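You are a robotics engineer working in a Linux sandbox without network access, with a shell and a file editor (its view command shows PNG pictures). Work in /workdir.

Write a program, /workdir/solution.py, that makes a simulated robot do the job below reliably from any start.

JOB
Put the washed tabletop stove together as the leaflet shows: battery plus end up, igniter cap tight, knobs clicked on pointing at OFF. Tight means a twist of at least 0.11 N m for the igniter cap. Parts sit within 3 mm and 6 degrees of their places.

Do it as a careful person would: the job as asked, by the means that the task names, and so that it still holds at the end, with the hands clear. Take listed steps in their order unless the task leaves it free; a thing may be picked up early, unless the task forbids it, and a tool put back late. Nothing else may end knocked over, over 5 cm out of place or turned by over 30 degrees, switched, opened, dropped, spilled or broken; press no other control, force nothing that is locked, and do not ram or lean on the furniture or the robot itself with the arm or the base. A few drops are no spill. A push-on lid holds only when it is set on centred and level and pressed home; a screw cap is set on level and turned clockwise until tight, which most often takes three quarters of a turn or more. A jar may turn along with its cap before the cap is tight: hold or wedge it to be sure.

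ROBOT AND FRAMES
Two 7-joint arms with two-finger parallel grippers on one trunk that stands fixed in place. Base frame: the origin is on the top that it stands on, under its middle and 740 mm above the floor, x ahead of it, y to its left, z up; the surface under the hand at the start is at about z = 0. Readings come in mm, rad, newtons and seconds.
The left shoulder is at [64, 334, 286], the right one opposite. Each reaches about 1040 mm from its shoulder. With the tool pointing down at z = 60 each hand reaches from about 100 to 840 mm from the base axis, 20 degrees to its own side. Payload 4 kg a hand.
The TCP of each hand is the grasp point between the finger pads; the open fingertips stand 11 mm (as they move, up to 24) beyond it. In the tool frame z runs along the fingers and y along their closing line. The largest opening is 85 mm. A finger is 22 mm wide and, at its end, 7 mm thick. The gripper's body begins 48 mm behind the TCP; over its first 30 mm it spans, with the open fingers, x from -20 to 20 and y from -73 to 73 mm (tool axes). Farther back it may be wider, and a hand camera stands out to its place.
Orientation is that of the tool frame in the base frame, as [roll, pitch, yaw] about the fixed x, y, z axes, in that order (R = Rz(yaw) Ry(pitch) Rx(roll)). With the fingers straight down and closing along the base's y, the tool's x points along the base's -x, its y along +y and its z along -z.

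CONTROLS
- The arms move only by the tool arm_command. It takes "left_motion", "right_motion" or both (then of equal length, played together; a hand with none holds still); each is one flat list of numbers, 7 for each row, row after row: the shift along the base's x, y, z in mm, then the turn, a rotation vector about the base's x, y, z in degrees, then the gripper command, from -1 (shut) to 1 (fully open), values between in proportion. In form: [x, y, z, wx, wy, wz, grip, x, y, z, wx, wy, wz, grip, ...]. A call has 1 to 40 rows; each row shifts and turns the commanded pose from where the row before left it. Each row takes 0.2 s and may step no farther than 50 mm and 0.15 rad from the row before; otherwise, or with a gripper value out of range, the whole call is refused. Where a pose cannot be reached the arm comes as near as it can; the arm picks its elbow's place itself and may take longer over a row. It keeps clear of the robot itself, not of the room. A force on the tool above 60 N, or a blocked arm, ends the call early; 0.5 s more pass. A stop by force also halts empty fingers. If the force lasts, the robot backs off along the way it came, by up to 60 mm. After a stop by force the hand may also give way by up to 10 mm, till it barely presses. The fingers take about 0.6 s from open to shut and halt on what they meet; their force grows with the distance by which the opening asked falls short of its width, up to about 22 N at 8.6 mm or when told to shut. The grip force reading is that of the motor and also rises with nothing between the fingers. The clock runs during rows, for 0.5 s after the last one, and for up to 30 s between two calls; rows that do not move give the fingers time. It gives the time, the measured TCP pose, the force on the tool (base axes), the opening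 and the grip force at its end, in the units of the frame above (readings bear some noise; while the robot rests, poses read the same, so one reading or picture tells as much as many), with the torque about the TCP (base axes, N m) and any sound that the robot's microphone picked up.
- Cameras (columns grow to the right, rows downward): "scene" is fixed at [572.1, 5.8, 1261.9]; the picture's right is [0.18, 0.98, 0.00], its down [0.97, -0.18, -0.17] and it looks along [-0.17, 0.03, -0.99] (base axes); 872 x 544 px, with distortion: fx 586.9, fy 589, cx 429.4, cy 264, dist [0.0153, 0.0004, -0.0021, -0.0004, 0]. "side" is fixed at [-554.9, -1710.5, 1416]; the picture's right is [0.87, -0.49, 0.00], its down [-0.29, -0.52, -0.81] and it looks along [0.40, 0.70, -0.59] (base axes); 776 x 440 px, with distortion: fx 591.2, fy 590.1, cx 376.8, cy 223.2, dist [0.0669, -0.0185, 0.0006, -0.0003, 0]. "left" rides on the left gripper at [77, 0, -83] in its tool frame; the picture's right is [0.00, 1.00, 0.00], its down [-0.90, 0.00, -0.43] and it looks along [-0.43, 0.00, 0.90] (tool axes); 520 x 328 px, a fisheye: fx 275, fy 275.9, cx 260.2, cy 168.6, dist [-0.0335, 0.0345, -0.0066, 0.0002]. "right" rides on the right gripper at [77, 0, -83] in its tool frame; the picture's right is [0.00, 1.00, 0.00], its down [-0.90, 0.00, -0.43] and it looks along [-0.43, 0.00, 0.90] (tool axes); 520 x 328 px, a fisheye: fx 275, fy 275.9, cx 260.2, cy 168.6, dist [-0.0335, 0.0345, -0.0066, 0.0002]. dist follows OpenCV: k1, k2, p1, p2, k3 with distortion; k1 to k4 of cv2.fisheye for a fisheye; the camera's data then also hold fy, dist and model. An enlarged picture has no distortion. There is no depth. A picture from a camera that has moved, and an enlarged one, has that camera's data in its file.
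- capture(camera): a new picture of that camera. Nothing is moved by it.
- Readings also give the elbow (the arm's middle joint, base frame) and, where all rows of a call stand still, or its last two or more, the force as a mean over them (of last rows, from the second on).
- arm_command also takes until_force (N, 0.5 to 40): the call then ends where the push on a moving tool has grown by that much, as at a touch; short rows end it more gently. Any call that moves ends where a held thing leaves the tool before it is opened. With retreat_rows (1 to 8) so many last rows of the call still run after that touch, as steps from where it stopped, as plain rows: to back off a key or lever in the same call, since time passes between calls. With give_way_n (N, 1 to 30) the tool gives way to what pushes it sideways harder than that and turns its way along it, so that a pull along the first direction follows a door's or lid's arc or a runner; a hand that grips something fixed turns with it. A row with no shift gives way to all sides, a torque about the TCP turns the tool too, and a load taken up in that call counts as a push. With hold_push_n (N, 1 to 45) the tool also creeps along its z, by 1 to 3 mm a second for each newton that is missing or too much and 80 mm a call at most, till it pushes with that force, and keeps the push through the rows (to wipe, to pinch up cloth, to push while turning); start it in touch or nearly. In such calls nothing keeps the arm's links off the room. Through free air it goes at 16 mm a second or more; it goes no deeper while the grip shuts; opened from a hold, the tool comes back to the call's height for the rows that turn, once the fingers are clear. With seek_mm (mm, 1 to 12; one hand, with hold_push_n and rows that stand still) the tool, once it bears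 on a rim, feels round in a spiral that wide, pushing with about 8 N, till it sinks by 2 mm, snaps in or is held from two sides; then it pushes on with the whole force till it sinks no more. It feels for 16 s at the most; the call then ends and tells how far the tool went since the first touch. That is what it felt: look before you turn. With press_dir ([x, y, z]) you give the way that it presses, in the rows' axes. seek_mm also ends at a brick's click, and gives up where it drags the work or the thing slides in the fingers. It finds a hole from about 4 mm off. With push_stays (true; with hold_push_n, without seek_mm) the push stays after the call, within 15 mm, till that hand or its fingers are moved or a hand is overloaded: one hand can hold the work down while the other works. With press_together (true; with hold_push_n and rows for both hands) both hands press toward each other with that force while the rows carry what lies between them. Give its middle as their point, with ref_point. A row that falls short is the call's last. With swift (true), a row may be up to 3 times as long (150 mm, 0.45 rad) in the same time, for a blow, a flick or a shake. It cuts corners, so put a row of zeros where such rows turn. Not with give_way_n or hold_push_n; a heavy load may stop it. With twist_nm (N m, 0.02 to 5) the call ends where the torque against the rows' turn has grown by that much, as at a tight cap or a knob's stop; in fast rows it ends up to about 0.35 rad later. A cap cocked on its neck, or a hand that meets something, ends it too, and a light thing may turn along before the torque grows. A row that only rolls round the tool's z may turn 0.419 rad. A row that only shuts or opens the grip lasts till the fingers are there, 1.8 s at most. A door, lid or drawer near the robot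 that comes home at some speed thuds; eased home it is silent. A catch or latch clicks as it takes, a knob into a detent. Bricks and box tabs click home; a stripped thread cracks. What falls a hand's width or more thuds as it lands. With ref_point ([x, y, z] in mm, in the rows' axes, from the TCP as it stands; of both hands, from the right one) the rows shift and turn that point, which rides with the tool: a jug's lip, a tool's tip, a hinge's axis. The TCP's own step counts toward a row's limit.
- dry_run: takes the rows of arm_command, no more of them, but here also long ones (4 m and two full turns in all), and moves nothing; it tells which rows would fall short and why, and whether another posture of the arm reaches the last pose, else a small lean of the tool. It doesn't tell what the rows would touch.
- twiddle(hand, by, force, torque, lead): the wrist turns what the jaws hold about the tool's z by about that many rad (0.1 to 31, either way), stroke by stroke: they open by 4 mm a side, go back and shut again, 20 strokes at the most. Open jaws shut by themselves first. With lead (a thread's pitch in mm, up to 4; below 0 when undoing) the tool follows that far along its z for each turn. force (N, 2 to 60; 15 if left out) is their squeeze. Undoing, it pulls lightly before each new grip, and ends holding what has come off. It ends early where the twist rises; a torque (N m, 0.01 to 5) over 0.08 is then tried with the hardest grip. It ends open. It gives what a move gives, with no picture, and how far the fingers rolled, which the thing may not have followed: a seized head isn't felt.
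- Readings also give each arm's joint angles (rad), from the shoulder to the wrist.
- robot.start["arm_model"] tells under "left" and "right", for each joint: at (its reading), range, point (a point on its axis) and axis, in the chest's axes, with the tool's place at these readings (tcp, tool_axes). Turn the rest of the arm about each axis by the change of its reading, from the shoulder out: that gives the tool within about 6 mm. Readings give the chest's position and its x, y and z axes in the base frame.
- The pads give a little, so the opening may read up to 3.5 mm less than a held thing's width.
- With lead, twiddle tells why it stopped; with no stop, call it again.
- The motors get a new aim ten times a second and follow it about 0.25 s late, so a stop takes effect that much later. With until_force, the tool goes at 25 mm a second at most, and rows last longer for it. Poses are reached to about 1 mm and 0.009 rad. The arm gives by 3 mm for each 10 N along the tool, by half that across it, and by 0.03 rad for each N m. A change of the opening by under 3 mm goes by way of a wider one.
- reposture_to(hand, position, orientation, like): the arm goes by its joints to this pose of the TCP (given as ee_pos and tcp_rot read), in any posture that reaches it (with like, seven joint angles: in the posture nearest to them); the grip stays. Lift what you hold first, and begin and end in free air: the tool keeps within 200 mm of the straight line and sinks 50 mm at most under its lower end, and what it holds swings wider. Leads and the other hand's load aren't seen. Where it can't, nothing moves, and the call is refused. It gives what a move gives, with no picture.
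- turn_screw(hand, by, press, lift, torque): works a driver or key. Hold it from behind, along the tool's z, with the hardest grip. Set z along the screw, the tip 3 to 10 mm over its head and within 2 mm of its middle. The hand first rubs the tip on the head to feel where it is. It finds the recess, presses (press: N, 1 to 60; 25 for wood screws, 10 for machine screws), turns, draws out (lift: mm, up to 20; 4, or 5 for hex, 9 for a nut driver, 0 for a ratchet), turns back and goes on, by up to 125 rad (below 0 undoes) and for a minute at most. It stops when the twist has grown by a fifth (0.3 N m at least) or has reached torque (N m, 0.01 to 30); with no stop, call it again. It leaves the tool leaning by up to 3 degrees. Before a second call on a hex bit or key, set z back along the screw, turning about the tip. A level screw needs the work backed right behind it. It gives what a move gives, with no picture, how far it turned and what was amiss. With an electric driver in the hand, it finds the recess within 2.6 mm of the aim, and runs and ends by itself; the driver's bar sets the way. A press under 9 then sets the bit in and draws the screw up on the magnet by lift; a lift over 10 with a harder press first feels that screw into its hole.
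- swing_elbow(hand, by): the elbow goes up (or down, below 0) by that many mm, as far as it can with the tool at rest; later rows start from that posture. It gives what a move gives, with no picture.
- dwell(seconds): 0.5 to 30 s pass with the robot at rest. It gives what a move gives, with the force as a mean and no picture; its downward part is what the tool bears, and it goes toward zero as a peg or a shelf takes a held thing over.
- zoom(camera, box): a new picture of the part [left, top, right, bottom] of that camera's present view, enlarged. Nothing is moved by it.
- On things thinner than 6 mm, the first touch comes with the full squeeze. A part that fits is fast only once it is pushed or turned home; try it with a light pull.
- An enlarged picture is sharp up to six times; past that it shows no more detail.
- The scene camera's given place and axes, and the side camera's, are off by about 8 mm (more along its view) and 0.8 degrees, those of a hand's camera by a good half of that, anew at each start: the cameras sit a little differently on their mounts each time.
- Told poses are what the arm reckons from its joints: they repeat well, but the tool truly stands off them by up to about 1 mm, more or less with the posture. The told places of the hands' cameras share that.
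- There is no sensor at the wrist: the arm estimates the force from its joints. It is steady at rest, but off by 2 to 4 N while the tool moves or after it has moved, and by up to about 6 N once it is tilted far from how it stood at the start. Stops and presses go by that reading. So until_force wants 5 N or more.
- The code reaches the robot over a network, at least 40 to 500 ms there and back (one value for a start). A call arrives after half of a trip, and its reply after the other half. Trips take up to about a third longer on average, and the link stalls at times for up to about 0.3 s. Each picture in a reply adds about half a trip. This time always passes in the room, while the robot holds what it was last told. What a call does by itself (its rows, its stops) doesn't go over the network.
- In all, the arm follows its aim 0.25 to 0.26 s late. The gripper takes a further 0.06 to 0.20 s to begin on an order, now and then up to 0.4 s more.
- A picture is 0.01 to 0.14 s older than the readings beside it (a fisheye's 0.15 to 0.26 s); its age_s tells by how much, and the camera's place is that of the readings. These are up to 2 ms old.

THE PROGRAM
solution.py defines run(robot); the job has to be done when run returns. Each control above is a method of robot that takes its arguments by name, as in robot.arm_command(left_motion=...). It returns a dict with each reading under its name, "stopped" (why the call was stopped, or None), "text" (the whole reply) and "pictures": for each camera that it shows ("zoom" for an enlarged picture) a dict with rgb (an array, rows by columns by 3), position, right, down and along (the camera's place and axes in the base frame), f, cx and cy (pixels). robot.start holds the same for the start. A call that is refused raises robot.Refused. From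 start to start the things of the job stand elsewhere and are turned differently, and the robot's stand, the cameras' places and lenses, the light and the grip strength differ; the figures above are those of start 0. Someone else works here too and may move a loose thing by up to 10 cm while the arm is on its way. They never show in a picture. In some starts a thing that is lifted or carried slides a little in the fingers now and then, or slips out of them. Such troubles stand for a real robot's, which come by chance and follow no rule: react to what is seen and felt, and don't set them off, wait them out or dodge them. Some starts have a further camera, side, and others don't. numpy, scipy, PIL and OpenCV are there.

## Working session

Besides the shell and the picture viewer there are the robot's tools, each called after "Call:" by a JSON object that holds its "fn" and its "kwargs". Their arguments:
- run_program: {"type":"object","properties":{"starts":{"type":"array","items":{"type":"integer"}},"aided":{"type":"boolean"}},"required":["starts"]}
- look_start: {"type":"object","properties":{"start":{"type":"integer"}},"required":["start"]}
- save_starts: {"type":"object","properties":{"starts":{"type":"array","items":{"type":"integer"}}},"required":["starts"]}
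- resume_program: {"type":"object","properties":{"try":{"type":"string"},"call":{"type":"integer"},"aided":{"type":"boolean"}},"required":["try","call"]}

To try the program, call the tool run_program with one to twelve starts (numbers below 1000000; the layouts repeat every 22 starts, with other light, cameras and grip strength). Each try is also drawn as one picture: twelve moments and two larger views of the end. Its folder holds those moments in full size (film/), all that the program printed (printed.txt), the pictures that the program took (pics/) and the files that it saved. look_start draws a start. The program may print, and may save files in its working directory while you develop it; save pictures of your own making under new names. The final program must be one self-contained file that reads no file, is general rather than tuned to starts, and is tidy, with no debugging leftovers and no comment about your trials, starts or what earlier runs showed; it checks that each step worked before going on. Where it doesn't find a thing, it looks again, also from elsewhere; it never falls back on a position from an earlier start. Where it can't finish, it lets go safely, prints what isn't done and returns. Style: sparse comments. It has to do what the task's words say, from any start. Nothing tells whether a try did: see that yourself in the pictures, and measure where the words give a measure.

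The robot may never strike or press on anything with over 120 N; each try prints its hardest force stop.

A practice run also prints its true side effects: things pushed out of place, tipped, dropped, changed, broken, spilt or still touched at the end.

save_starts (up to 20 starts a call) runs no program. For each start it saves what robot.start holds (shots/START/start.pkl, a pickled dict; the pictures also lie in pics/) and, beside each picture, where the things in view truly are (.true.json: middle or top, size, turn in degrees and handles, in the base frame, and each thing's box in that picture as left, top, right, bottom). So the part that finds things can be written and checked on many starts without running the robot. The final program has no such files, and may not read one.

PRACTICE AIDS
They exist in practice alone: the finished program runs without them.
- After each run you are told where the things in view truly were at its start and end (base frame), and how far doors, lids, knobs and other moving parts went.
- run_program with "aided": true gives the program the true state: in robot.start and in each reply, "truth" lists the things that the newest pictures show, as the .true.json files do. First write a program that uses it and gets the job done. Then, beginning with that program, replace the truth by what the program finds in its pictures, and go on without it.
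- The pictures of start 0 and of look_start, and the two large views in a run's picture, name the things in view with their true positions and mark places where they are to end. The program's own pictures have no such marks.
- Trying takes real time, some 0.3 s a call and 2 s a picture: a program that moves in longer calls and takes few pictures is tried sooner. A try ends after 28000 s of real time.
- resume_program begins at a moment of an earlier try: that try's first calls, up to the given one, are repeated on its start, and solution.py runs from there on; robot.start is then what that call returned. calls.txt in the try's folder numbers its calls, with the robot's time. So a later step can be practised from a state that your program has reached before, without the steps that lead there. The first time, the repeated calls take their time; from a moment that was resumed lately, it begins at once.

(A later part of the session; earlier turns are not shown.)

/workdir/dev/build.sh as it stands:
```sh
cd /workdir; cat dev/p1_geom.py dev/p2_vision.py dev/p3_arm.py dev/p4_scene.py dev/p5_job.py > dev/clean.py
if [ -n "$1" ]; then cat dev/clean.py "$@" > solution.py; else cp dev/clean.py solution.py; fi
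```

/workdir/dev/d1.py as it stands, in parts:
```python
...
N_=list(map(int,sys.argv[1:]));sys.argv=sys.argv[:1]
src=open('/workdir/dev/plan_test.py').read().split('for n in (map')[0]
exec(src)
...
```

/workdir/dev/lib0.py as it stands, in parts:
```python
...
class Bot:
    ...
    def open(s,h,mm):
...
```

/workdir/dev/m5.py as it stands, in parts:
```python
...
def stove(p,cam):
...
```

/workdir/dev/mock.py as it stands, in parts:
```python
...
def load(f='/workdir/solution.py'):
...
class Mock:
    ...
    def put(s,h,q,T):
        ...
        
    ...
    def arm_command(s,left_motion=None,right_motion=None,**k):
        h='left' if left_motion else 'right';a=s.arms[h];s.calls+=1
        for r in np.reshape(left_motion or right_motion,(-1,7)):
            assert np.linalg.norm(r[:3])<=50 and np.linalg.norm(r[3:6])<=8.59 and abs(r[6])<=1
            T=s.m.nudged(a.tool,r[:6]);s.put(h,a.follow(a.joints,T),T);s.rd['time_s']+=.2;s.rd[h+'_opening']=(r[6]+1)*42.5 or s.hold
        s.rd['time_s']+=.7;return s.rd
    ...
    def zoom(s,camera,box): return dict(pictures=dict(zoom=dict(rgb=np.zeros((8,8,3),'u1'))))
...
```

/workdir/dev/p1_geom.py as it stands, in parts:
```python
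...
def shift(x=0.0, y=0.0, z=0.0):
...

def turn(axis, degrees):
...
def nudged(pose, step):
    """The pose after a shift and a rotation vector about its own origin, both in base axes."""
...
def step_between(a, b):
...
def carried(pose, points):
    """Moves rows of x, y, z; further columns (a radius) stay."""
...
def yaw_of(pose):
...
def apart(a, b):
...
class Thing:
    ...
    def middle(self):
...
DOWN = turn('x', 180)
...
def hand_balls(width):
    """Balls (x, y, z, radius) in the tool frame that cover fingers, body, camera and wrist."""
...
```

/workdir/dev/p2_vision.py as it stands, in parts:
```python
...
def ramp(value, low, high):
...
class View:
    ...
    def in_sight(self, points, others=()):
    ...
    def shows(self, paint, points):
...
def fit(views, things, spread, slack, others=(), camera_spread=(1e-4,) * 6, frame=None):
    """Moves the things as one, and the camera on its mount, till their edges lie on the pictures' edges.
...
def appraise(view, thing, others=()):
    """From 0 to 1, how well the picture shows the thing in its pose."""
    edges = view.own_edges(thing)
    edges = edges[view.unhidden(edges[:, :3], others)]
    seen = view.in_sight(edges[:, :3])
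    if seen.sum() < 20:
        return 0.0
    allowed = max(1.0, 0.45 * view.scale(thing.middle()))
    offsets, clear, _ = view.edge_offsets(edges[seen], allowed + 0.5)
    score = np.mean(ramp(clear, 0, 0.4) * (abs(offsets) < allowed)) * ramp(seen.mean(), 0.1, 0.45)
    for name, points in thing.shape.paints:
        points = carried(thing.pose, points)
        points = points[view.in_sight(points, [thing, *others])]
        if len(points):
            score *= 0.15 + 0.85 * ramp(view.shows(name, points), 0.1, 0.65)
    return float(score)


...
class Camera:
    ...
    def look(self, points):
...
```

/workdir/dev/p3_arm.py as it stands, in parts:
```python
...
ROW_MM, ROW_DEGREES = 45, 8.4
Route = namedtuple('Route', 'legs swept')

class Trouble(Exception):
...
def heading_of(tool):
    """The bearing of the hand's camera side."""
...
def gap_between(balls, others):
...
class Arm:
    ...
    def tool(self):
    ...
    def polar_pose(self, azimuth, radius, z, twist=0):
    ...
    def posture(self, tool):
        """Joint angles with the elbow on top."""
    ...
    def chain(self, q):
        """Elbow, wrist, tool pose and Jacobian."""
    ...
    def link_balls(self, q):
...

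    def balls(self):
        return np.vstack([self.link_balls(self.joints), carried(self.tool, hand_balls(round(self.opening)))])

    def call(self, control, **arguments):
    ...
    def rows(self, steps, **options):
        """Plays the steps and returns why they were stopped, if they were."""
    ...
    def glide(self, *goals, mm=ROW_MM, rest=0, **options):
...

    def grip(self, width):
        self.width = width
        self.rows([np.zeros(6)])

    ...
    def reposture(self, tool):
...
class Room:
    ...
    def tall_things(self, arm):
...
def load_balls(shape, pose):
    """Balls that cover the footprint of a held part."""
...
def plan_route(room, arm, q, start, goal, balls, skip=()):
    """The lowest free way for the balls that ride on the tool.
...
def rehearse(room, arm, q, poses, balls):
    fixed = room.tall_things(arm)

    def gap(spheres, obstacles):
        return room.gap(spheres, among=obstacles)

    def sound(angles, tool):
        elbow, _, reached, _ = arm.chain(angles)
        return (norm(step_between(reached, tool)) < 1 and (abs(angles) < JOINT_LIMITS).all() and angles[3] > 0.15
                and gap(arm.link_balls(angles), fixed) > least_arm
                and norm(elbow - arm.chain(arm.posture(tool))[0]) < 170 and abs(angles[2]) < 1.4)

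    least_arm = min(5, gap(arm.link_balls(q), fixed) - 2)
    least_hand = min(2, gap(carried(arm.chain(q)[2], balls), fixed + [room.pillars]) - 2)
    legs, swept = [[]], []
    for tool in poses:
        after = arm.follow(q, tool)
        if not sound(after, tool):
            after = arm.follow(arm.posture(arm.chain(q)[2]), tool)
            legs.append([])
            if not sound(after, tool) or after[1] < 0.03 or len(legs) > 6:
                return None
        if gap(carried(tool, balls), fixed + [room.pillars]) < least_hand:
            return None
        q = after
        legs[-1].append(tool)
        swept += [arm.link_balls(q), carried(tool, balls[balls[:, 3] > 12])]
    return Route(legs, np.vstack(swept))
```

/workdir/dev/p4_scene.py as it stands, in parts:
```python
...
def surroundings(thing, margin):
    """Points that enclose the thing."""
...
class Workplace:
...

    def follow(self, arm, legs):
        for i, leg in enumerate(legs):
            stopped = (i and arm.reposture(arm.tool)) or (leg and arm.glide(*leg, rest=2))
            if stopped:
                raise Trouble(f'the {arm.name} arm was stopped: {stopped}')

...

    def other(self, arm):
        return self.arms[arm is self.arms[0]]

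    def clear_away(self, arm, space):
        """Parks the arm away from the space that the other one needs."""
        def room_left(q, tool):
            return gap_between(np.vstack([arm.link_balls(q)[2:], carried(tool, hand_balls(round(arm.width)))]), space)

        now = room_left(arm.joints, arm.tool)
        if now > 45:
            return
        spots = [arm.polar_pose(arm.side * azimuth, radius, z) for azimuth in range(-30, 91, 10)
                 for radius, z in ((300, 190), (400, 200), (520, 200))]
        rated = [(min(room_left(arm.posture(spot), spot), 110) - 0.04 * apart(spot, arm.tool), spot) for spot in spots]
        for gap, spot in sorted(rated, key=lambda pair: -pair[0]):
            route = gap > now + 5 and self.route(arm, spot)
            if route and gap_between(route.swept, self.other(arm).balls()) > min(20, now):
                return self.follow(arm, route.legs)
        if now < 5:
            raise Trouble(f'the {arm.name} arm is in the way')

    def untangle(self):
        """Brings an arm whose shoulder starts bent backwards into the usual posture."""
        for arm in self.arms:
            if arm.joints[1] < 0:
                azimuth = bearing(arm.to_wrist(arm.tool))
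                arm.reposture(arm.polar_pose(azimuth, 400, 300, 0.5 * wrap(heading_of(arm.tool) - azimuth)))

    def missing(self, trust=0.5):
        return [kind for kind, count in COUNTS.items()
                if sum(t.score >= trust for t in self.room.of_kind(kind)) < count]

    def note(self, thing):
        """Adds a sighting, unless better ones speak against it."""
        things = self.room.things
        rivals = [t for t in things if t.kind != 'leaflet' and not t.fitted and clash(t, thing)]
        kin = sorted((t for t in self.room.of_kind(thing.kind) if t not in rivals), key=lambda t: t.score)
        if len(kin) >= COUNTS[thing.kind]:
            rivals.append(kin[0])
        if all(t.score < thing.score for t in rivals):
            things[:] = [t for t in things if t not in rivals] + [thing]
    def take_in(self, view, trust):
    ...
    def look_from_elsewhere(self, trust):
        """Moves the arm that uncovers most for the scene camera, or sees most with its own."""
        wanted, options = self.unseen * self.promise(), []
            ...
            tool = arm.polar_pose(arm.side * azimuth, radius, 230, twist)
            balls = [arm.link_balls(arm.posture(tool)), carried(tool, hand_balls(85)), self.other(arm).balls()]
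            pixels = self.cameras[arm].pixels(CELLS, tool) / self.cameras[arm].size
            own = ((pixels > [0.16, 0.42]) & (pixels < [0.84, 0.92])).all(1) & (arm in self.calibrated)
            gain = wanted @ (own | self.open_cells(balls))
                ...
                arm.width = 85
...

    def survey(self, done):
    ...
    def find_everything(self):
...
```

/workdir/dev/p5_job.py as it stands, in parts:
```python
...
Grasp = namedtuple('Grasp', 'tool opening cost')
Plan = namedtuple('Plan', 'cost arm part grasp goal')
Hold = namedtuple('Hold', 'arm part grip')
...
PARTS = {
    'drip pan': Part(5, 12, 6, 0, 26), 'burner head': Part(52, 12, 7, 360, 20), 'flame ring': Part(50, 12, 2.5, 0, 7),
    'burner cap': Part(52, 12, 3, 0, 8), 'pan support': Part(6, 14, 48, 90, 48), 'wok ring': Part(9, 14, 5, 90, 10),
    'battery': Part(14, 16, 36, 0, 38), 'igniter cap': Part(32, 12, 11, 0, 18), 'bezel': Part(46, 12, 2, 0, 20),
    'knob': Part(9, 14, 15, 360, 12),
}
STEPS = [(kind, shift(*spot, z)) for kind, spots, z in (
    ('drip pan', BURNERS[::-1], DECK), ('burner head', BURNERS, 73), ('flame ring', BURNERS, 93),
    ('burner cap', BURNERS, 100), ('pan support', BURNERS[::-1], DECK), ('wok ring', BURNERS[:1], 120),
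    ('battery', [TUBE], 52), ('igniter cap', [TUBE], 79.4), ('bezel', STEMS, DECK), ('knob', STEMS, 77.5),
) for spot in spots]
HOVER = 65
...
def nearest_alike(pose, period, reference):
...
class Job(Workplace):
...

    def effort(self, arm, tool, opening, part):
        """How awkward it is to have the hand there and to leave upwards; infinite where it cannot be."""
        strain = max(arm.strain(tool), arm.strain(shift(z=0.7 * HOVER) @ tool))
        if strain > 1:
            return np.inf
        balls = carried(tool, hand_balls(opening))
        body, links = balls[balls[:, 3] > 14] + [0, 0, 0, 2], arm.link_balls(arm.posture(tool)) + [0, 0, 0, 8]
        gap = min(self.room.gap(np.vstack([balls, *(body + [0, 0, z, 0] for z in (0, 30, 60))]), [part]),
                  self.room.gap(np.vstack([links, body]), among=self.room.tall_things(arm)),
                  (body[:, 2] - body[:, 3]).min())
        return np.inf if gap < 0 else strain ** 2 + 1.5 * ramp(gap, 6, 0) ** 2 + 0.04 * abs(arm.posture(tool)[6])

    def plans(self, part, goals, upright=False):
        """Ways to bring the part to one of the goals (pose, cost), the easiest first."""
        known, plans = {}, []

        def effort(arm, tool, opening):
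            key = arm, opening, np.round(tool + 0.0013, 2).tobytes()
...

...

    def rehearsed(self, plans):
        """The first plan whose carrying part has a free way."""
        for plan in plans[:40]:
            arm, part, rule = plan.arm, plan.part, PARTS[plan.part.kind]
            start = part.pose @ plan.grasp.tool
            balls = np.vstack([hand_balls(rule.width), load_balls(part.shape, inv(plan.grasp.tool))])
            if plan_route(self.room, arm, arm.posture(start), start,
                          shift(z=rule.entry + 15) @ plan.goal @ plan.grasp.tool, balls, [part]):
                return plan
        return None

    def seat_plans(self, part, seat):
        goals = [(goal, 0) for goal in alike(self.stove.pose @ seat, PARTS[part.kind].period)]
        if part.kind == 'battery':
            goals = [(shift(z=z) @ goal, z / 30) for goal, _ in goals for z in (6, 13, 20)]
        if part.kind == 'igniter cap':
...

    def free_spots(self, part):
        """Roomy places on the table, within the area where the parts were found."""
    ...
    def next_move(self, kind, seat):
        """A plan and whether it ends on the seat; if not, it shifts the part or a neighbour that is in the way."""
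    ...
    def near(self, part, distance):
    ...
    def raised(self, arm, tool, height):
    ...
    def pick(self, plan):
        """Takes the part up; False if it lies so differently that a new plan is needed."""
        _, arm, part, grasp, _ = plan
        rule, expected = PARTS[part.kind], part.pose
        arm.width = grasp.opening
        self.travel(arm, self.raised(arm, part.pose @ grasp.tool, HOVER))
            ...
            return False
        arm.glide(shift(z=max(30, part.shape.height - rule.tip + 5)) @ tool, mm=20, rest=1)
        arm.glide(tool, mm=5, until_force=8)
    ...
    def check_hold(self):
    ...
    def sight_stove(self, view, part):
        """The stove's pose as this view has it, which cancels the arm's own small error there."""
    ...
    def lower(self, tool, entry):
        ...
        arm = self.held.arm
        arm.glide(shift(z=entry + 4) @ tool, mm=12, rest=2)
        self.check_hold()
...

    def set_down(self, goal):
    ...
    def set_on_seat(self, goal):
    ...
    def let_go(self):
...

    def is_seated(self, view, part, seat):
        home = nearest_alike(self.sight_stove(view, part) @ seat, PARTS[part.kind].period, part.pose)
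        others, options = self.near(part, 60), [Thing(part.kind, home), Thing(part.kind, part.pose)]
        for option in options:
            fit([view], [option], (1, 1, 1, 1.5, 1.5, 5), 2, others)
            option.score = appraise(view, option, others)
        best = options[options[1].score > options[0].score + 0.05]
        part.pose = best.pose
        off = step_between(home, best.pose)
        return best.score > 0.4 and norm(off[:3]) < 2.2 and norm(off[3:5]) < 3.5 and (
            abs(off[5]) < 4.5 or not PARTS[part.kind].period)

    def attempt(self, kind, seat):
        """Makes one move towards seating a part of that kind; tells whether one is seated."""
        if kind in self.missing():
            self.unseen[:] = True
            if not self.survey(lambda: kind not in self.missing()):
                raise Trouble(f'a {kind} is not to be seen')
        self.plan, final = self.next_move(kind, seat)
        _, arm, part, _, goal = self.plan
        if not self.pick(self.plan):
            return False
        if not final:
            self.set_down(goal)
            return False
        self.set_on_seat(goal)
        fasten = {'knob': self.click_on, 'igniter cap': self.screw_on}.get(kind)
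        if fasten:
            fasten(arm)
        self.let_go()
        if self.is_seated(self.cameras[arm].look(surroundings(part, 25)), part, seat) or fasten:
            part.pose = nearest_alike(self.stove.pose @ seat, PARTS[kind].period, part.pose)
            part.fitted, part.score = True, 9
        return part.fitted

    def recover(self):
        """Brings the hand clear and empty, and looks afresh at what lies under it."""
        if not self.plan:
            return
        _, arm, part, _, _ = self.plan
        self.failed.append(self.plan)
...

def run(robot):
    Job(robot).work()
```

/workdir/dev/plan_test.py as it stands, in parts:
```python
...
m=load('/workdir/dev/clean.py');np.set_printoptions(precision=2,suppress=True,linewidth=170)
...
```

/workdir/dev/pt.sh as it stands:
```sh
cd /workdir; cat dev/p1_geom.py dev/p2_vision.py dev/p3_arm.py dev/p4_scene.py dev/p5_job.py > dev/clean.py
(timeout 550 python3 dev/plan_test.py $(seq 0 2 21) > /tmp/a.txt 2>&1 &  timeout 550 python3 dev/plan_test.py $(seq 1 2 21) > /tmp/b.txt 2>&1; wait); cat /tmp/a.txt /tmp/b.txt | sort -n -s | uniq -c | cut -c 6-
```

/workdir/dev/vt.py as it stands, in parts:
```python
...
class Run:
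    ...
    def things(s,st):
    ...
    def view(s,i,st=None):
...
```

View /workdir/pics/m.png

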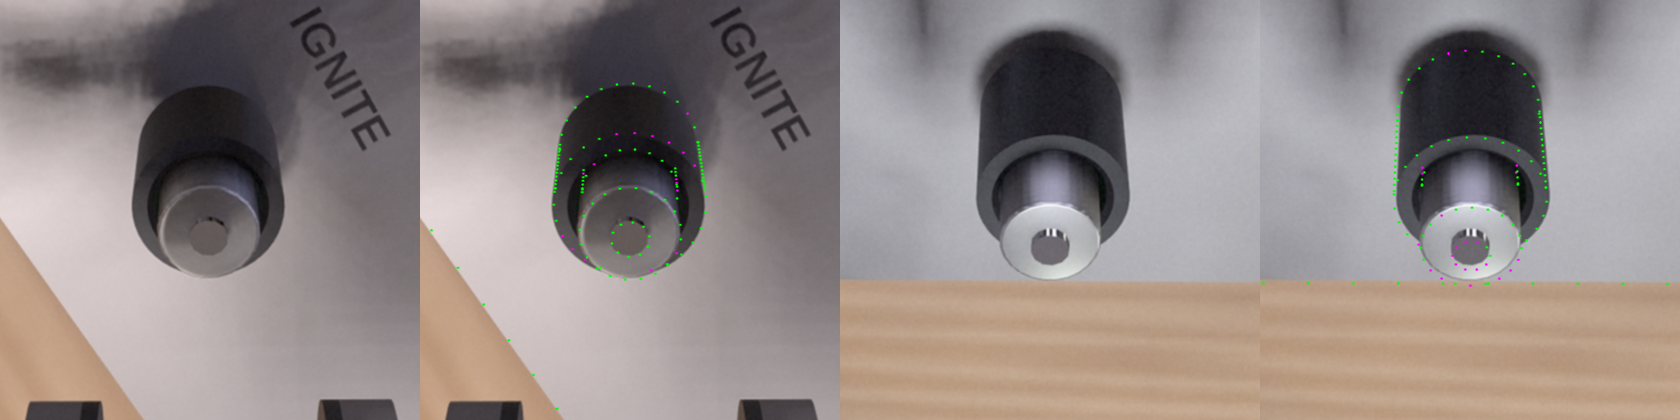

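```bash
cd /workdir; cp -r dev /tmp/dev_bak1; python3 - <<'E'
import re
def sub(f, a, b, n=1):
    p='/workdir/dev/'+f; s=open(p).read(); assert s.count(a)>=1, (f,a); assert n==0 or s.count(a)==n,(f,a,s.count(a)); open(p,'w').write(s.replace(a,b))
def between(f, a, b, new):
    p='/workdir/dev/'+f; s=open(p).read(); i=s.index(a); j=s.index(b,i) if b else len(s); open(p,'w').write(s[:i]+new+s[j:])
open('/workdir/dev/ed.py','w').write('''
def sub(f, a, b, n=1):
    p='/workdir/dev/'+f; s=open(p).read(); assert s.count(a)>=1, (f,a); assert n==0 or s.count(a)==n,(f,a,s.count(a)); open(p,'w').write(s.replace(a,b))
def between(f, a, b, new):
    p='/workdir/dev/'+f; s=open(p).read(); i=s.index(a); j=s.index(b,i) if b else len(s); open(p,'w').write(s[:i]+new+s[j:])
P1,P2,P3,P4,P5='p1_geom.py','p2_vision.py','p3_arm.py','p4_scene.py','p5_job.py'
''')
P1,P2,P3,P4,P5='p1_geom.py','p2_vision.py','p3_arm.py','p4_scene.py','p5_job.py'
sub(P2,'''        points = points[view.in_sight(points, [thing, *others])]
        if len(points):
            score *= 0.15 + 0.85 * ramp(view.shows(name, points), 0.1, 0.65)''','''        seen = view.in_sight(points, [thing, *others])
        if seen.mean() > 0.12:
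            score *= 0.15 + 0.85 * ramp(view.shows(name, points[seen]), 0.1, 0.65)''')
sub(P3,"Route = namedtuple('Route', 'legs swept')","Route = namedtuple('Route', 'legs swept joints')")
sub(P3,'''    def grip(self, width):''','''    def is_at(self, goal):
        return norm(step_between(self.tool, goal)) < 6

    def move(self, *goals, mm=ROW_MM, rest=0):
        """Glides through free air, where nothing should hold the arm up."""
        stopped = self.glide(*goals, mm=mm, rest=rest)
        if stopped or not self.is_at(goals[-1]):
            raise Trouble(stopped or f'the {self.name} arm fell short')

    def grip(self, width):''')
sub(P3,'''        swept += [arm.link_balls(q), carried(tool, balls[balls[:, 3] > 12])]
    return Route(legs, np.vstack(swept))''','''        swept += [arm.link_balls(q), carried(tool, balls[balls[:, 3] > 8])]
    return Route(legs, np.vstack(swept), q)''')
sub(P3,'''    def balls(self):
        return np.vstack([self.link_balls(self.joints), carried(self.tool, hand_balls(round(self.opening)))])
''','''    def balls(self, q=None):
        q = self.joints if q is None else q
        return np.vstack([self.link_balls(q), carried(self.chain(q)[2], hand_balls(round(self.opening)))])
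''')
between(P4,'    def follow(self, arm, legs):','    def untangle(self):','''    def other(self, arm):
        return self.arms[arm is self.arms[0]]

    def route(self, arm, goal, load=None):
        balls = hand_balls(round(max(arm.width, arm.opening)))
        if load:
            balls = np.vstack([balls, load_balls(load.shape, inv(arm.tool) @ load.pose)])
        return plan_route(self.room, arm, arm.joints, arm.tool, goal, balls, [load])

    def parking(self, arm, space, leeway=45):
        """Legs that take the arm away from the space that the other one needs; None if it can't get clear."""
        def room_left(q, margin):
            balls = arm.balls(q)
            balls[:, 3] += np.minimum(margin, 10 + 10 * np.arange(len(balls)))
            return gap_between(balls[balls[:, 3] > min(margin + 6, 60)], space)

        now, neighbour = room_left(arm.joints, leeway), self.other(arm).balls()
        spots = [arm.polar_pose(arm.side * azimuth, radius, z) for azimuth in range(-30, 91, 10)
                 for radius, z in ((300, 190), (400, 200), (520, 200)) if now < 0]
        gaps = [(room_left(arm.posture(spot), leeway), spot) for spot in spots
                if self.room.gap(carried(spot, hand_balls(85))) > 0]
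        for gap, spot in sorted(gaps, key=lambda pair: 0.04 * apart(pair[1], arm.tool) - min(pair[0], 65)):
            route = gap > now + 5 and room_left(arm.posture(spot), 10) > 0 and self.route(arm, spot)
            if route and gap_between(route.swept, neighbour) > min(20, gap_between(arm.balls(), neighbour) - 3):
                return route.legs + [[]] * int(room_left(route.joints, leeway) < min(0, gap - 3))
        return [] if room_left(arm.joints, 10) > 0 else None

    def follow(self, arm, legs):
        """Tells whether the arm got to the end."""
        for i, leg in enumerate(legs):
            stopped = (i and arm.reposture(arm.tool)) or (leg and arm.glide(*leg, rest=2))
            if stopped:
                raise Trouble(stopped)
            if leg and not arm.is_at(leg[-1]):
                return False
        return True

    def travel(self, arm, goal, load=None):
        for leeway in (35, 70, 100):
            route = self.route(arm, goal, load)
            aside = route and self.parking(self.other(arm), route.swept, leeway)
            if aside is None:
                break
            self.follow(self.other(arm), aside)
            if self.follow(arm, route.legs):
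                return
        raise Trouble(f'the {arm.name} arm finds no free way')

''')
sub(P4,'''            balls = [arm.link_balls(arm.posture(tool)), carried(tool, hand_balls(85)), self.other(arm).balls()]
''','''            balls = [arm.balls(arm.posture(tool)), self.other(arm).balls()]
''')
between(P5,'    def effort(self','    def plans(self','''    def effort(self, arm, tool, opening, part):
        """How awkward it is to have the hand there and to leave upwards; infinite where it cannot be."""
        strain = max(arm.strain(tool), arm.strain(shift(z=0.7 * HOVER) @ tool))
        if strain > 1:
            return np.inf
        q, balls = arm.posture(tool), carried(tool, hand_balls(opening))
        body = np.vstack([balls[balls[:, 3] > 14] + [0, 0, z, 2] for z in (0, 30, 60)])
        gap = min(self.room.gap(np.vstack([balls, body]), [part]), (body[:, 2] - body[:, 3]).min())
        if gap < 0:
            return np.inf
        leeway = self.room.gap(np.vstack([arm.link_balls(q), body]), among=self.room.tall_things(arm)) - 8
        if leeway < 0:
            return np.inf
        return (strain ** 2 + 1.5 * ramp(gap, 6, 0) ** 2 + ramp(leeway, 30, 0) ** 2 + 0.04 * abs(q[6])
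                + 0.8 * ramp(-arm.side * tool[1, 3], 60, 360))

''')
between(P5,'    def rehearsed(self','    def seat_plans(self','''    def rehearsed(self, plans):
        """The first plan with free ways to the part and on to its goal, and room for the other arm."""
        for plan in plans[:40]:
            arm, part, rule = plan.arm, plan.part, PARTS[plan.part.kind]
            start, end = part.pose @ plan.grasp.tool, plan.goal @ plan.grasp.tool
            balls = np.vstack([hand_balls(rule.width), load_balls(part.shape, inv(plan.grasp.tool))])
            carry = plan_route(self.room, arm, arm.posture(start), start, shift(z=rule.entry + 15) @ end, balls, [part])
            fetch = carry and self.route(arm, self.raised(arm, start, HOVER))
            aside = fetch and self.parking(
                self.other(arm), np.vstack([fetch.swept, carry.swept, arm.balls(arm.posture(end))]))
            if aside is not None:
                return plan._replace(aside=aside)
        return None

''')
sub(P5,"Plan = namedtuple('Plan', 'cost arm part grasp goal')","Plan = namedtuple('Plan', 'cost arm part grasp goal aside', defaults=[()])")
sub(P5,'''        _, arm, part, grasp, _ = plan
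        rule, expected = PARTS[part.kind], part.pose
''','''        arm, part, grasp = plan.arm, plan.part, plan.grasp
        rule, expected = PARTS[part.kind], part.pose
        self.follow(self.other(arm), plan.aside)
''')
sub(P5,"        arm.glide(shift(z=max(30, part.shape.height - rule.tip + 5)) @ tool, mm=20, rest=1)","        arm.move(shift(z=max(30, part.shape.height - rule.tip + 5)) @ tool, mm=20, rest=1)")
sub(P5,"        arm.glide(shift(z=entry + 4) @ tool, mm=12, rest=2)","        arm.move(shift(z=entry + 4) @ tool, mm=12, rest=2)")
between(P5,'    def is_seated(self',"def run(robot)",'''    def is_seated(self, view, part, seat):
        home = nearest_alike(self.sight_stove(view, part) @ seat, PARTS[part.kind].period, part.pose)
        others, options = self.near(part, 60), [Thing(part.kind, home), Thing(part.kind, part.pose)]
        for option in options:
            fit([view], [option], (1, 1, 1, 1.5, 1.5, 5), 2, others)
            option.score = appraise(view, option, others)
        best = options[options[1].score > options[0].score + 0.05]
        part.pose = best.pose
        off = step_between(home, best.pose)
        return best.score > 0.4 and norm(off[:3]) < 2.2 and norm(off[3:5]) < 3.5 and (
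            abs(off[5]) < 4.5 or not PARTS[part.kind].period)

    def inspect(self, arm, part, seat):
        """Looks whether the part sits, and in doubt once more from another side."""
        if self.is_seated(self.cameras[arm].look(surroundings(part, 25)), part, seat):
            return True
        above = shift(*(part.middle() + [0, 0, part.shape.height / 2 + HOVER + 15]))
        tools = [above @ turn('z', heading_of(arm.tool) + angle) @ DOWN for angle in (-80, 80, -45, 45)]
        self.travel(arm, min(tools, key=lambda tool: self.effort(arm, tool, round(arm.width), part)))
        return self.is_seated(self.cameras[arm].look(surroundings(part, 25)), part, seat)

    def attempt(self, kind, seat):
        """Makes one move towards seating a part of that kind; tells whether one is seated."""
        self.plan, final = self.next_move(kind, seat)
        arm, part = self.plan.arm, self.plan.part
        if not self.pick(self.plan):
            return False
        if not final:
            self.set_down(self.plan.goal)
            return False
        self.set_on_seat(self.plan.goal)
        fasten = {'knob': self.click_on, 'igniter cap': self.screw_on}.get(kind)
        if fasten:
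            fasten(arm)
        self.let_go()
        if self.inspect(arm, part, seat) or fasten:
            part.pose = nearest_alike(self.stove.pose @ seat, PARTS[kind].period, part.pose)
            part.fitted, part.score = True, 9
        return part.fitted

    def recover(self):
        """Brings the hand clear and empty, and looks afresh at what lies under it."""
        arm, part = self.plan.arm, self.plan.part
        if self.held:
            with suppress(Trouble):
                self.check_hold()
        if self.held:
            arm.glide(self.raised(arm, arm.tool, 30), mm=8, until_force=12)
            on_table = self.source[2, 3] < 60
            self.set_down(self.source if on_table else self.free_spots(part)[0] @ turn('z', yaw_of(part.pose)))
        arm.glide(self.raised(arm, arm.tool, max(20, 200 - arm.tool[2, 3])), mm=25)
        arm.width = 85
        arm.rows([np.zeros(6)] * 4)
        if part in self.room.things:
            self.room.things.remove(part)
        self.take_in(self.cameras[arm].zoom((0, 0), self.cameras[arm].size), 0.6)

    def fit_part(self, kind, seat):
        self.failed, upset = [], False
        for _ in range(9):
            try:
                if upset:
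                    self.failed.append(self.plan)
                    self.recover()
                self.plan, upset = None, False
                self.unseen[:] = True
                if not self.survey(lambda: kind not in self.missing()):
                    break
                if self.attempt(kind, seat):
                    return
            except (Trouble, self.robot.Refused) as trouble:
                print(f'Trying again: {trouble}.')
                upset = bool(self.plan)
        raise Trouble(f'a {kind} is not to be seen' if kind in self.missing() else f'the {kind} could not be fitted')

    def withdraw(self):
        if self.held:
            arm = self.held.arm
            arm.glide(shift(z=25 - arm.tool[2, 3]) @ arm.tool, mm=5, until_force=6)
            self.let_go()
        for arm in self.arms:
            arm.glide(self.raised(arm, arm.tool, max(0, 260 - arm.tool[2, 3])), mm=25)

    def work(self):
        steps = list(STEPS)
        try:
            self.find_everything()
            while steps:
                self.fit_part(*steps[0])
                steps.pop(0)
        except (Trouble, self.robot.Refused) as trouble:
            print(f'Giving up: {trouble}. Not fitted: {", ".join(kind for kind, _ in steps)}.')
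        self.withdraw()


''')
sub('mock.py',"T=s.m.nudged(a.tool,r[:6]);s.put(h,a.follow(a.joints,T),T);","T=s.m.nudged(a.tool,r[:6]);q=a.follow(a.joints,T)\n            if s.m.gap_between(a.balls(q),s.arms['left' if h=='right' else 'right'].balls())<0: print('!!MEET',h,T[:3,3]);break\n            s.put(h,q,T);")
E
time bash dev/pt.sh
```

```text
 1 0 t=353 cpu=19 repos=2 arms=35 hea:L0.8 sup:L0.5/12 rin:R0.5 bat:R0.5 bez:R0.8 bez:R1.3/32 **kno:R1.5/32 kno:R0.6
 1 1 t=351 cpu=19 repos=0 arms=44 hea:L0.8/12 hea:R0.8/12 rin:L0.5 rin:L0.6/12 bat:R0.7 bez:L1.3/12 bez:L0.8 **kno:R1.3/12 kno:R1.0
 1 2 t=339 cpu=16 repos=1 arms=35 pan:L0.9/22 hea:R0.4/12 rin:L0.7 cap:R0.7/12 sup:L0.7/22 bez:R0.9/12 bez:R1.3/32
 1 3 t=353 cpu=17 repos=2 arms=35 rin:L0.5 bat:R0.7 bez:R1.3 bez:L1.3/12 kno:R1.3
 1 4 t=360 cpu=19 repos=1 arms=52 hea:R0.4/12 rin:R0.3/12 rin:R1.0/32 cap:R0.7/22 sup:L0.7 bat:R2.5/45 bez:R1.1/12 bez:R1.0/22 **kno:R0.7
 1 5 t=350 cpu=17 repos=1 arms=66 hea:R1.2/42 rin:L0.5 rin:R1.2/32 sup:L0.4/12 bat:R0.6/12 bez:R0.6 bez:R0.7/12 **kno:R1.9/22 kno:L0.6
 1 6 t=348 cpu=17 repos=0 arms=57 hea:L1.0/22 bat:R0.7 bez:L1.3/12 bez:L1.6/22 **kno:R1.8/12 kno:R1.4
 1 7 t=361 cpu=20 repos=1 arms=21 hea:L0.7/12 hea:L1.4/22 rin:L0.5/12 rin:R0.5/12 cap:L0.7/12 sup:L0.4/12 rin:R0.6 bat:R1.0/12 bez:R1.4/12 bez:L0.6 **kno:R2.5/32 kno:R1.3
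 1 8 t=335 cpu=17 repos=0 arms=54 hea:L0.9/12 rin:L0.7 sup:L0.6/12 bat:L0.7/12 bez:L1.1/12 bez:L1.0 kno:R1.1
 1 9 t=371 cpu=21 repos=1 arms=51 hea:L0.5 rin:R0.5 rin:L0.6 cap:R0.6 sup:L0.5/12 rin:R0.5 bat:R0.5 bez:R1.2/12 bez:L1.3/12 **kno:R0.9/12 kno:R0.5
 1 10 t=371 cpu=19 repos=2 arms=34 hea:R1.4/12 hea:R2.5/42n sup:L0.5/12 bat:R1.3/22 bez:R1.1 bez:R1.6/32 **kno:L1.5 kno:R1.0
 1 11 t=308 cpu=18 repos=0 arms=23 pan:L0.5/12 hea:L0.6 hea:R0.9/32 rin:R0.7/22 cap:R0.4/12 sup:L0.6/22 bat:R0.6/12 bez:R0.5 bez:R1.3/32 kno:R1.0
 1 12 t=342 cpu=17 repos=1 arms=22 hea:L0.6 hea:R1.4/42 rin:L0.5/12 rin:R1.7/42 cap:L0.4/12 bat:R0.7 bez:R1.1 bez:L0.6 kno:R1.5
 1 13 t=337 cpu=15 repos=1 arms=40 rin:R0.5 bat:R0.7 bez:L1.0/12 bez:R0.5 kno:R1.1
 1 14 t=377 cpu=18 repos=2 arms=44 hea:L0.9/22 hea:R0.6/12 rin:R0.5/12 sup:L0.4/12 bat:R2.3/45 bez:R1.0 bez:L0.8/12 **kno:L2.5/22 kno:R1.2
 1 15 t=362 cpu=20 repos=1 arms=40 bat:R0.7 bez:R1.1 bez:R1.1/12 **kno:L2.1/12 kno:R1.0
 1 16 t=365 cpu=18 repos=1 arms=40 rin:R1.2/32 bat:R0.7 bez:R1.1 bez:L0.7 **kno:L1.8 kno:R0.8
 1 17 t=335 cpu=16 repos=1 arms=26 hea:L0.7/22 rin:L0.5 cap:L0.5 bat:R0.7 bez:R1.1 bez:L1.1 kno:R1.5
 1 18 t=335 cpu=19 repos=2 arms=20 pan:R0.6 hea:R0.9/32 rin:R0.6/12 cap:R0.4/12 bat:R0.7/12 bez:R1.1/22
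 1 19 t=333 cpu=18 repos=1 arms=56 pan:L0.6/12 hea:L0.7/22 rin:L0.5 rin:R0.5 bat:R0.5 bez:R1.2/12 bez:R1.4/32 **kno:R2.3/32 kno:R0.6
 1 20 t=347 cpu=16 repos=1 arms=29 hea:R0.7/12 rin:L0.6 bat:R0.7 bez:L1.4/12 bez:R2.1/42 kno:R1.3
 1 21 t=327 cpu=17 repos=0 arms=31 hea:R1.3/42 rin:L0.7/22 rin:L0.8 sup:L0.4/12 rin:R0.5 bez:R0.8 bez:R1.0/22 kno:R1.4
real	3m24.139s
user	6m39.894s
sys	0m1.002s
```

```bash
cd /workdir; bash dev/build.sh dev/harness.py
```

```text
(no output)
```

Call:
{"fn": "run_program", "kwargs": {"starts": [0,2,4,7], "aided": true}}

```text
start 0: the program ran to its end; ended at 593 s after 303 calls; force stops 0; side effects: none; picture: runs/014_start0/film.png
truly, at the start (base frame, mm): tabletop stove middle [329.0, 124.0, 46.0], turned -89.0 degrees; drip pan middle [242.0, 618.0, 8.0], turned 3.0 degrees; burner head middle [122.0, -79.0, 13.0], turned -179.0 degrees; flame ring middle [454.0, -165.0, 7.0], turned 64.0 degrees; burner cap middle [330.0, -150.0, 6.0], turned -83.0 degrees; pan support middle [194.0, 444.0, 30.0], turned -81.0 degrees; knob bezel middle [117.0, -451.0, 5.0], turned -170.0 degrees; drip pan middle [443.0, 646.0, 8.0], turned -113.0 degrees; burner head middle [192.0, -236.0, 13.0], turned 89.0 degrees; flame ring middle [367.0, -248.0, 7.0], turned -84.0 degrees; burner cap middle [470.0, -256.0, 6.0], turned -82.0 degrees; pan support middle [429.0, 459.0, 30.0], turned 84.0 degrees; knob bezel middle [441.0, -443.0, 5.0], turned -64.0 degrees; wok ring middle [621.0, -205.0, 20.0], turned 10.0 degrees; battery middle [438.0, -340.0, 25.0], turned -166.0 degrees; stove knob middle [256.0, -351.0, 14.0], turned 25.0 degrees
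truly, at the end (base frame, mm): tabletop stove middle [329.0, 124.0, 46.0], turned -89.0 degrees; drip pan middle [361.0, 19.0, 76.0], turned -100.0 degrees; burner head middle [357.0, 229.0, 86.0], turned -89.0 degrees; flame ring middle [358.0, 229.0, 100.0], turned 94.0 degrees; burner cap middle [357.0, 229.0, 106.0], turned -12.0 degrees; pan support middle [358.0, 229.0, 98.0], turned -179.0 degrees; knob bezel middle [241.0, 18.0, 73.0], turned -50.0 degrees; drip pan middle [358.0, 229.0, 76.0], turned -171.0 degrees; burner head middle [361.0, 20.0, 86.0], turned -89.0 degrees; flame ring middle [361.0, 21.0, 100.0], turned -54.0 degrees; burner cap middle [362.0, 21.0, 106.0], turned -51.0 degrees; pan support middle [361.0, 20.0, 98.0], turned 1.0 degrees; knob bezel middle [237.0, 228.0, 73.0], turned -21.0 degrees; wok ring middle [357.0, 229.0, 140.0], turned 91.0 degrees; battery middle [239.0, 122.0, 77.0], turned -106.0 degrees; stove knob middle [241.0, 17.0, 91.0], turned -89.0 degrees
Trying again: stopped in row 8 (left hand): the held thing left the tool; the commanded pose is now the measured one.
303   593 END cpu 38 pics 71

start 2: the program ran to its end; ended at 420 s after 209 calls; force stops 0; side effects: none; picture: runs/014_start2/film.png
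truly, at the start (base frame, mm): tabletop stove middle [281.0, 24.0, 46.0], turned -85.0 degrees; drip pan middle [160.0, 509.0, 8.0], turned 90.0 degrees; burner head middle [304.0, -373.0, 13.0], turned 112.0 degrees; flame ring middle [556.0, -316.0, 7.0], turned 130.0 degrees; burner cap middle [267.0, -262.0, 6.0], turned -89.0 degrees; pan support middle [218.0, 337.0, 30.0], turned -84.0 degrees; knob bezel middle [101.0, -457.0, 5.0], turned 111.0 degrees; drip pan middle [354.0, 525.0, 8.0], turned -4.0 degrees; burner head middle [501.0, -229.0, 13.0], turned -85.0 degrees; flame ring middle [176.0, -246.0, 7.0], turned -58.0 degrees; burner cap middle [406.0, -274.0, 6.0], turned -109.0 degrees; pan support middle [438.0, 347.0, 30.0], turned -101.0 degrees; knob bezel middle [202.0, -519.0, 5.0], turned 21.0 degrees; wok ring middle [583.0, -461.0, 20.0], turned 147.0 degrees; battery middle [403.0, -474.0, 29.0], turned -97.0 degrees; stove knob middle [387.0, -364.0, 14.0], turned 73.0 degrees
truly, at the end (base frame, mm): tabletop stove middle [281.0, 24.0, 46.0], turned -85.0 degrees; drip pan middle [302.0, 131.0, 76.0], turned 7.0 degrees; burner head middle [320.0, -79.0, 86.0], turned -86.0 degrees; flame ring middle [302.0, 132.0, 100.0], turned -161.0 degrees; burner cap middle [321.0, -79.0, 106.0], turned -68.0 degrees; pan support middle [303.0, 130.0, 98.0], turned -85.0 degrees; knob bezel middle [101.0, -457.0, 5.0], turned 111.0 degrees; drip pan middle [320.0, -78.0, 76.0], turned -149.0 degrees; burner head middle [302.0, 131.0, 86.0], turned -85.0 degrees; flame ring middle [321.0, -78.0, 100.0], turned -53.0 degrees; burner cap middle [302.0, 131.0, 106.0], turned -59.0 degrees; pan support middle [320.0, -78.0, 98.0], turned -175.0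 degrees; knob bezel middle [202.0, -519.0, 5.0], turned 21.0 degrees; wok ring middle [302.0, 131.0, 140.0], turned -174.0 degrees; battery middle [403.0, -474.0, 29.0], turned -97.0 degrees; stove knob middle [387.0, -364.0, 14.0], turned 73.0 degrees
Trying again: stopped in row 7 (right hand): the held thing left the tool; the commanded pose is now the measured one.
Trying again: no hand can get at the battery.
Trying again: no hand can get at the battery.
Trying again: no hand can get at the battery.
Trying again: no hand can get at the battery.
Trying again: no hand can get at the battery.
Trying again: no hand can get at the battery.
Trying again: no hand can get at the battery.
Trying again: no hand can get at the battery.
Giving up: the battery could not be fitted. Not fitted: battery, igniter cap, bezel, bezel, knob, knob.
209   420 END cpu 57 pics 60

start 4: the program ran to its end; ended at 737 s after 364 calls; force stops 0; side effects: none; picture: runs/014_start4/film.png
truly, at the start (base frame, mm): tabletop stove middle [280.0, -87.0, 46.0], turned 1.0 degrees; drip pan middle [289.0, 333.0, 8.0], turned 165.0 degrees; burner head middle [169.0, -585.0, 13.0], turned -44.0 degrees; flame ring middle [276.0, -481.0, 7.0], turned 25.0 degrees; burner cap middle [265.0, -325.0, 6.0], turned -89.0 degrees; pan support middle [269.0, 169.0, 30.0], turned 91.0 degrees; knob bezel middle [200.0, -489.0, 5.0], turned -94.0 degrees; drip pan middle [474.0, 356.0, 8.0], turned 4.0 degrees; burner head middle [455.0, -343.0, 13.0], turned 29.0 degrees; flame ring middle [183.0, -391.0, 7.0], turned -121.0 degrees; burner cap middle [368.0, -463.0, 6.0], turned 60.0 degrees; pan support middle [587.0, 170.0, 30.0], turned -85.0 degrees; knob bezel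 middle [10.0, -641.0, 5.0], turned -73.0 degrees; wok ring middle [575.0, -530.0, 20.0], turned 173.0 degrees; battery middle [312.0, -687.0, 7.0], turned -53.0 degrees; stove knob middle [279.0, -591.0, 14.0], turned -25.0 degrees
truly, at the end (base frame, mm): tabletop stove middle [280.0, -87.0, 46.0], turned 1.0 degrees; drip pan middle [175.0, -60.0, 76.0], turned -161.0 degrees; burner head middle [385.0, -55.0, 86.0], turned 1.0 degrees; flame ring middle [175.0, -60.0, 100.0], turned 140.0 degrees; burner cap middle [384.0, -55.0, 106.0], turned -42.0 degrees; pan support middle [175.0, -60.0, 98.0], turned -179.0 degrees; knob bezel middle [388.0, -175.0, 73.0], turned -17.0 degrees; drip pan middle [385.0, -55.0, 76.0], turned -69.0 degrees; burner head middle [175.0, -60.0, 86.0], turned 1.0 degrees; flame ring middle [385.0, -55.0, 100.0], turned -18.0 degrees; burner cap middle [175.0, -61.0, 106.0], turned 152.0 degrees; pan support middle [385.0, -55.0, 98.0], turned -89.0 degrees; knob bezel middle [178.0, -179.0, 73.0], turned 93.0 degrees; wok ring middle [175.0, -60.0, 140.0], turned 2.0 degrees; battery middle [282.0, -178.0, 77.0], turned -77.0 degrees; stove knob middle [387.0, -175.0, 91.0], turned 1.0 degrees
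Trying again: the fingers missed the burner head.
Trying again: the flame ring slipped out of the fingers.
Trying again: the flame ring does not lie in the fingers as it should.
Trying again: the flame ring does not lie in the fingers as it should.
Trying again: stopped in row 8 (left hand): the held thing left the tool; the commanded pose is now the measured one.
364   737 END cpu 60 pics 85

start 7: the program ran to its end; ended at 773 s after 330 calls; force stops 0; side effects: none; picture: runs/014_start7/film.png
truly, at the start (base frame, mm): tabletop stove middle [274.0, 158.0, 46.0], turned -85.0 degrees; drip pan middle [182.0, 659.0, 8.0], turned -85.0 degrees; burner head middle [6.0, -94.0, 13.0], turned 61.0 degrees; flame ring middle [249.0, -123.0, 7.0], turned -95.0 degrees; burner cap middle [340.0, -128.0, 6.0], turned -88.0 degrees; pan support middle [183.0, 488.0, 30.0], turned -106.0 degrees; knob bezel middle [161.0, -157.0, 5.0], turned 175.0 degrees; drip pan middle [402.0, 660.0, 8.0], turned 41.0 degrees; burner head middle [75.0, -189.0, 13.0], turned -51.0 degrees; flame ring middle [45.0, 97.0, 7.0], turned 8.0 degrees; burner cap middle [339.0, -201.0, 6.0], turned -83.0 degrees; pan support middle [453.0, 480.0, 30.0], turned -89.0 degrees; knob bezel middle [325.0, -344.0, 5.0], turned -3.0 degrees; wok ring middle [477.0, -273.0, 20.0], turned -63.0 degrees; battery middle [277.0, -314.0, 25.0], turned -13.0 degrees; stove knob middle [154.0, -242.0, 14.0], turned -73.0 degrees
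truly, at the end (base frame, mm): tabletop stove middle [274.0, 158.0, 46.0], turned -85.0 degrees; drip pan middle [296.0, 265.0, 76.0], turned -82.0 degrees; burner head middle [313.0, 56.0, 86.0], turned -85.0 degrees; flame ring middle [296.0, 265.0, 100.0], turned -31.0 degrees; burner cap middle [296.0, 265.0, 106.0], turned -39.0 degrees; pan support middle [296.0, 265.0, 98.0], turned -175.0 degrees; knob bezel middle [194.0, 46.0, 73.0], turned -151.0 degrees; drip pan middle [313.0, 55.0, 76.0], turned -43.0 degrees; burner head middle [296.0, 265.0, 86.0], turned -86.0 degrees; flame ring middle [313.0, 56.0, 100.0], turned -33.0 degrees; burner cap middle [314.0, 56.0, 106.0], turned -65.0 degrees; pan support middle [313.0, 55.0, 98.0], turned -175.0 degrees; knob bezel middle [176.0, 255.0, 73.0], turned -32.0 degrees; wok ring middle [296.0, 265.0, 140.0], turned 5.0 degrees; battery middle [185.0, 151.0, 77.0], turned 68.0 degrees; stove knob middle [176.0, 256.0, 91.0], turned -86.0 degrees
Trying again: the pan support is no longer where it was.
Trying again: the fingers missed the bezel.
330   773 END cpu 41 pics 77
```

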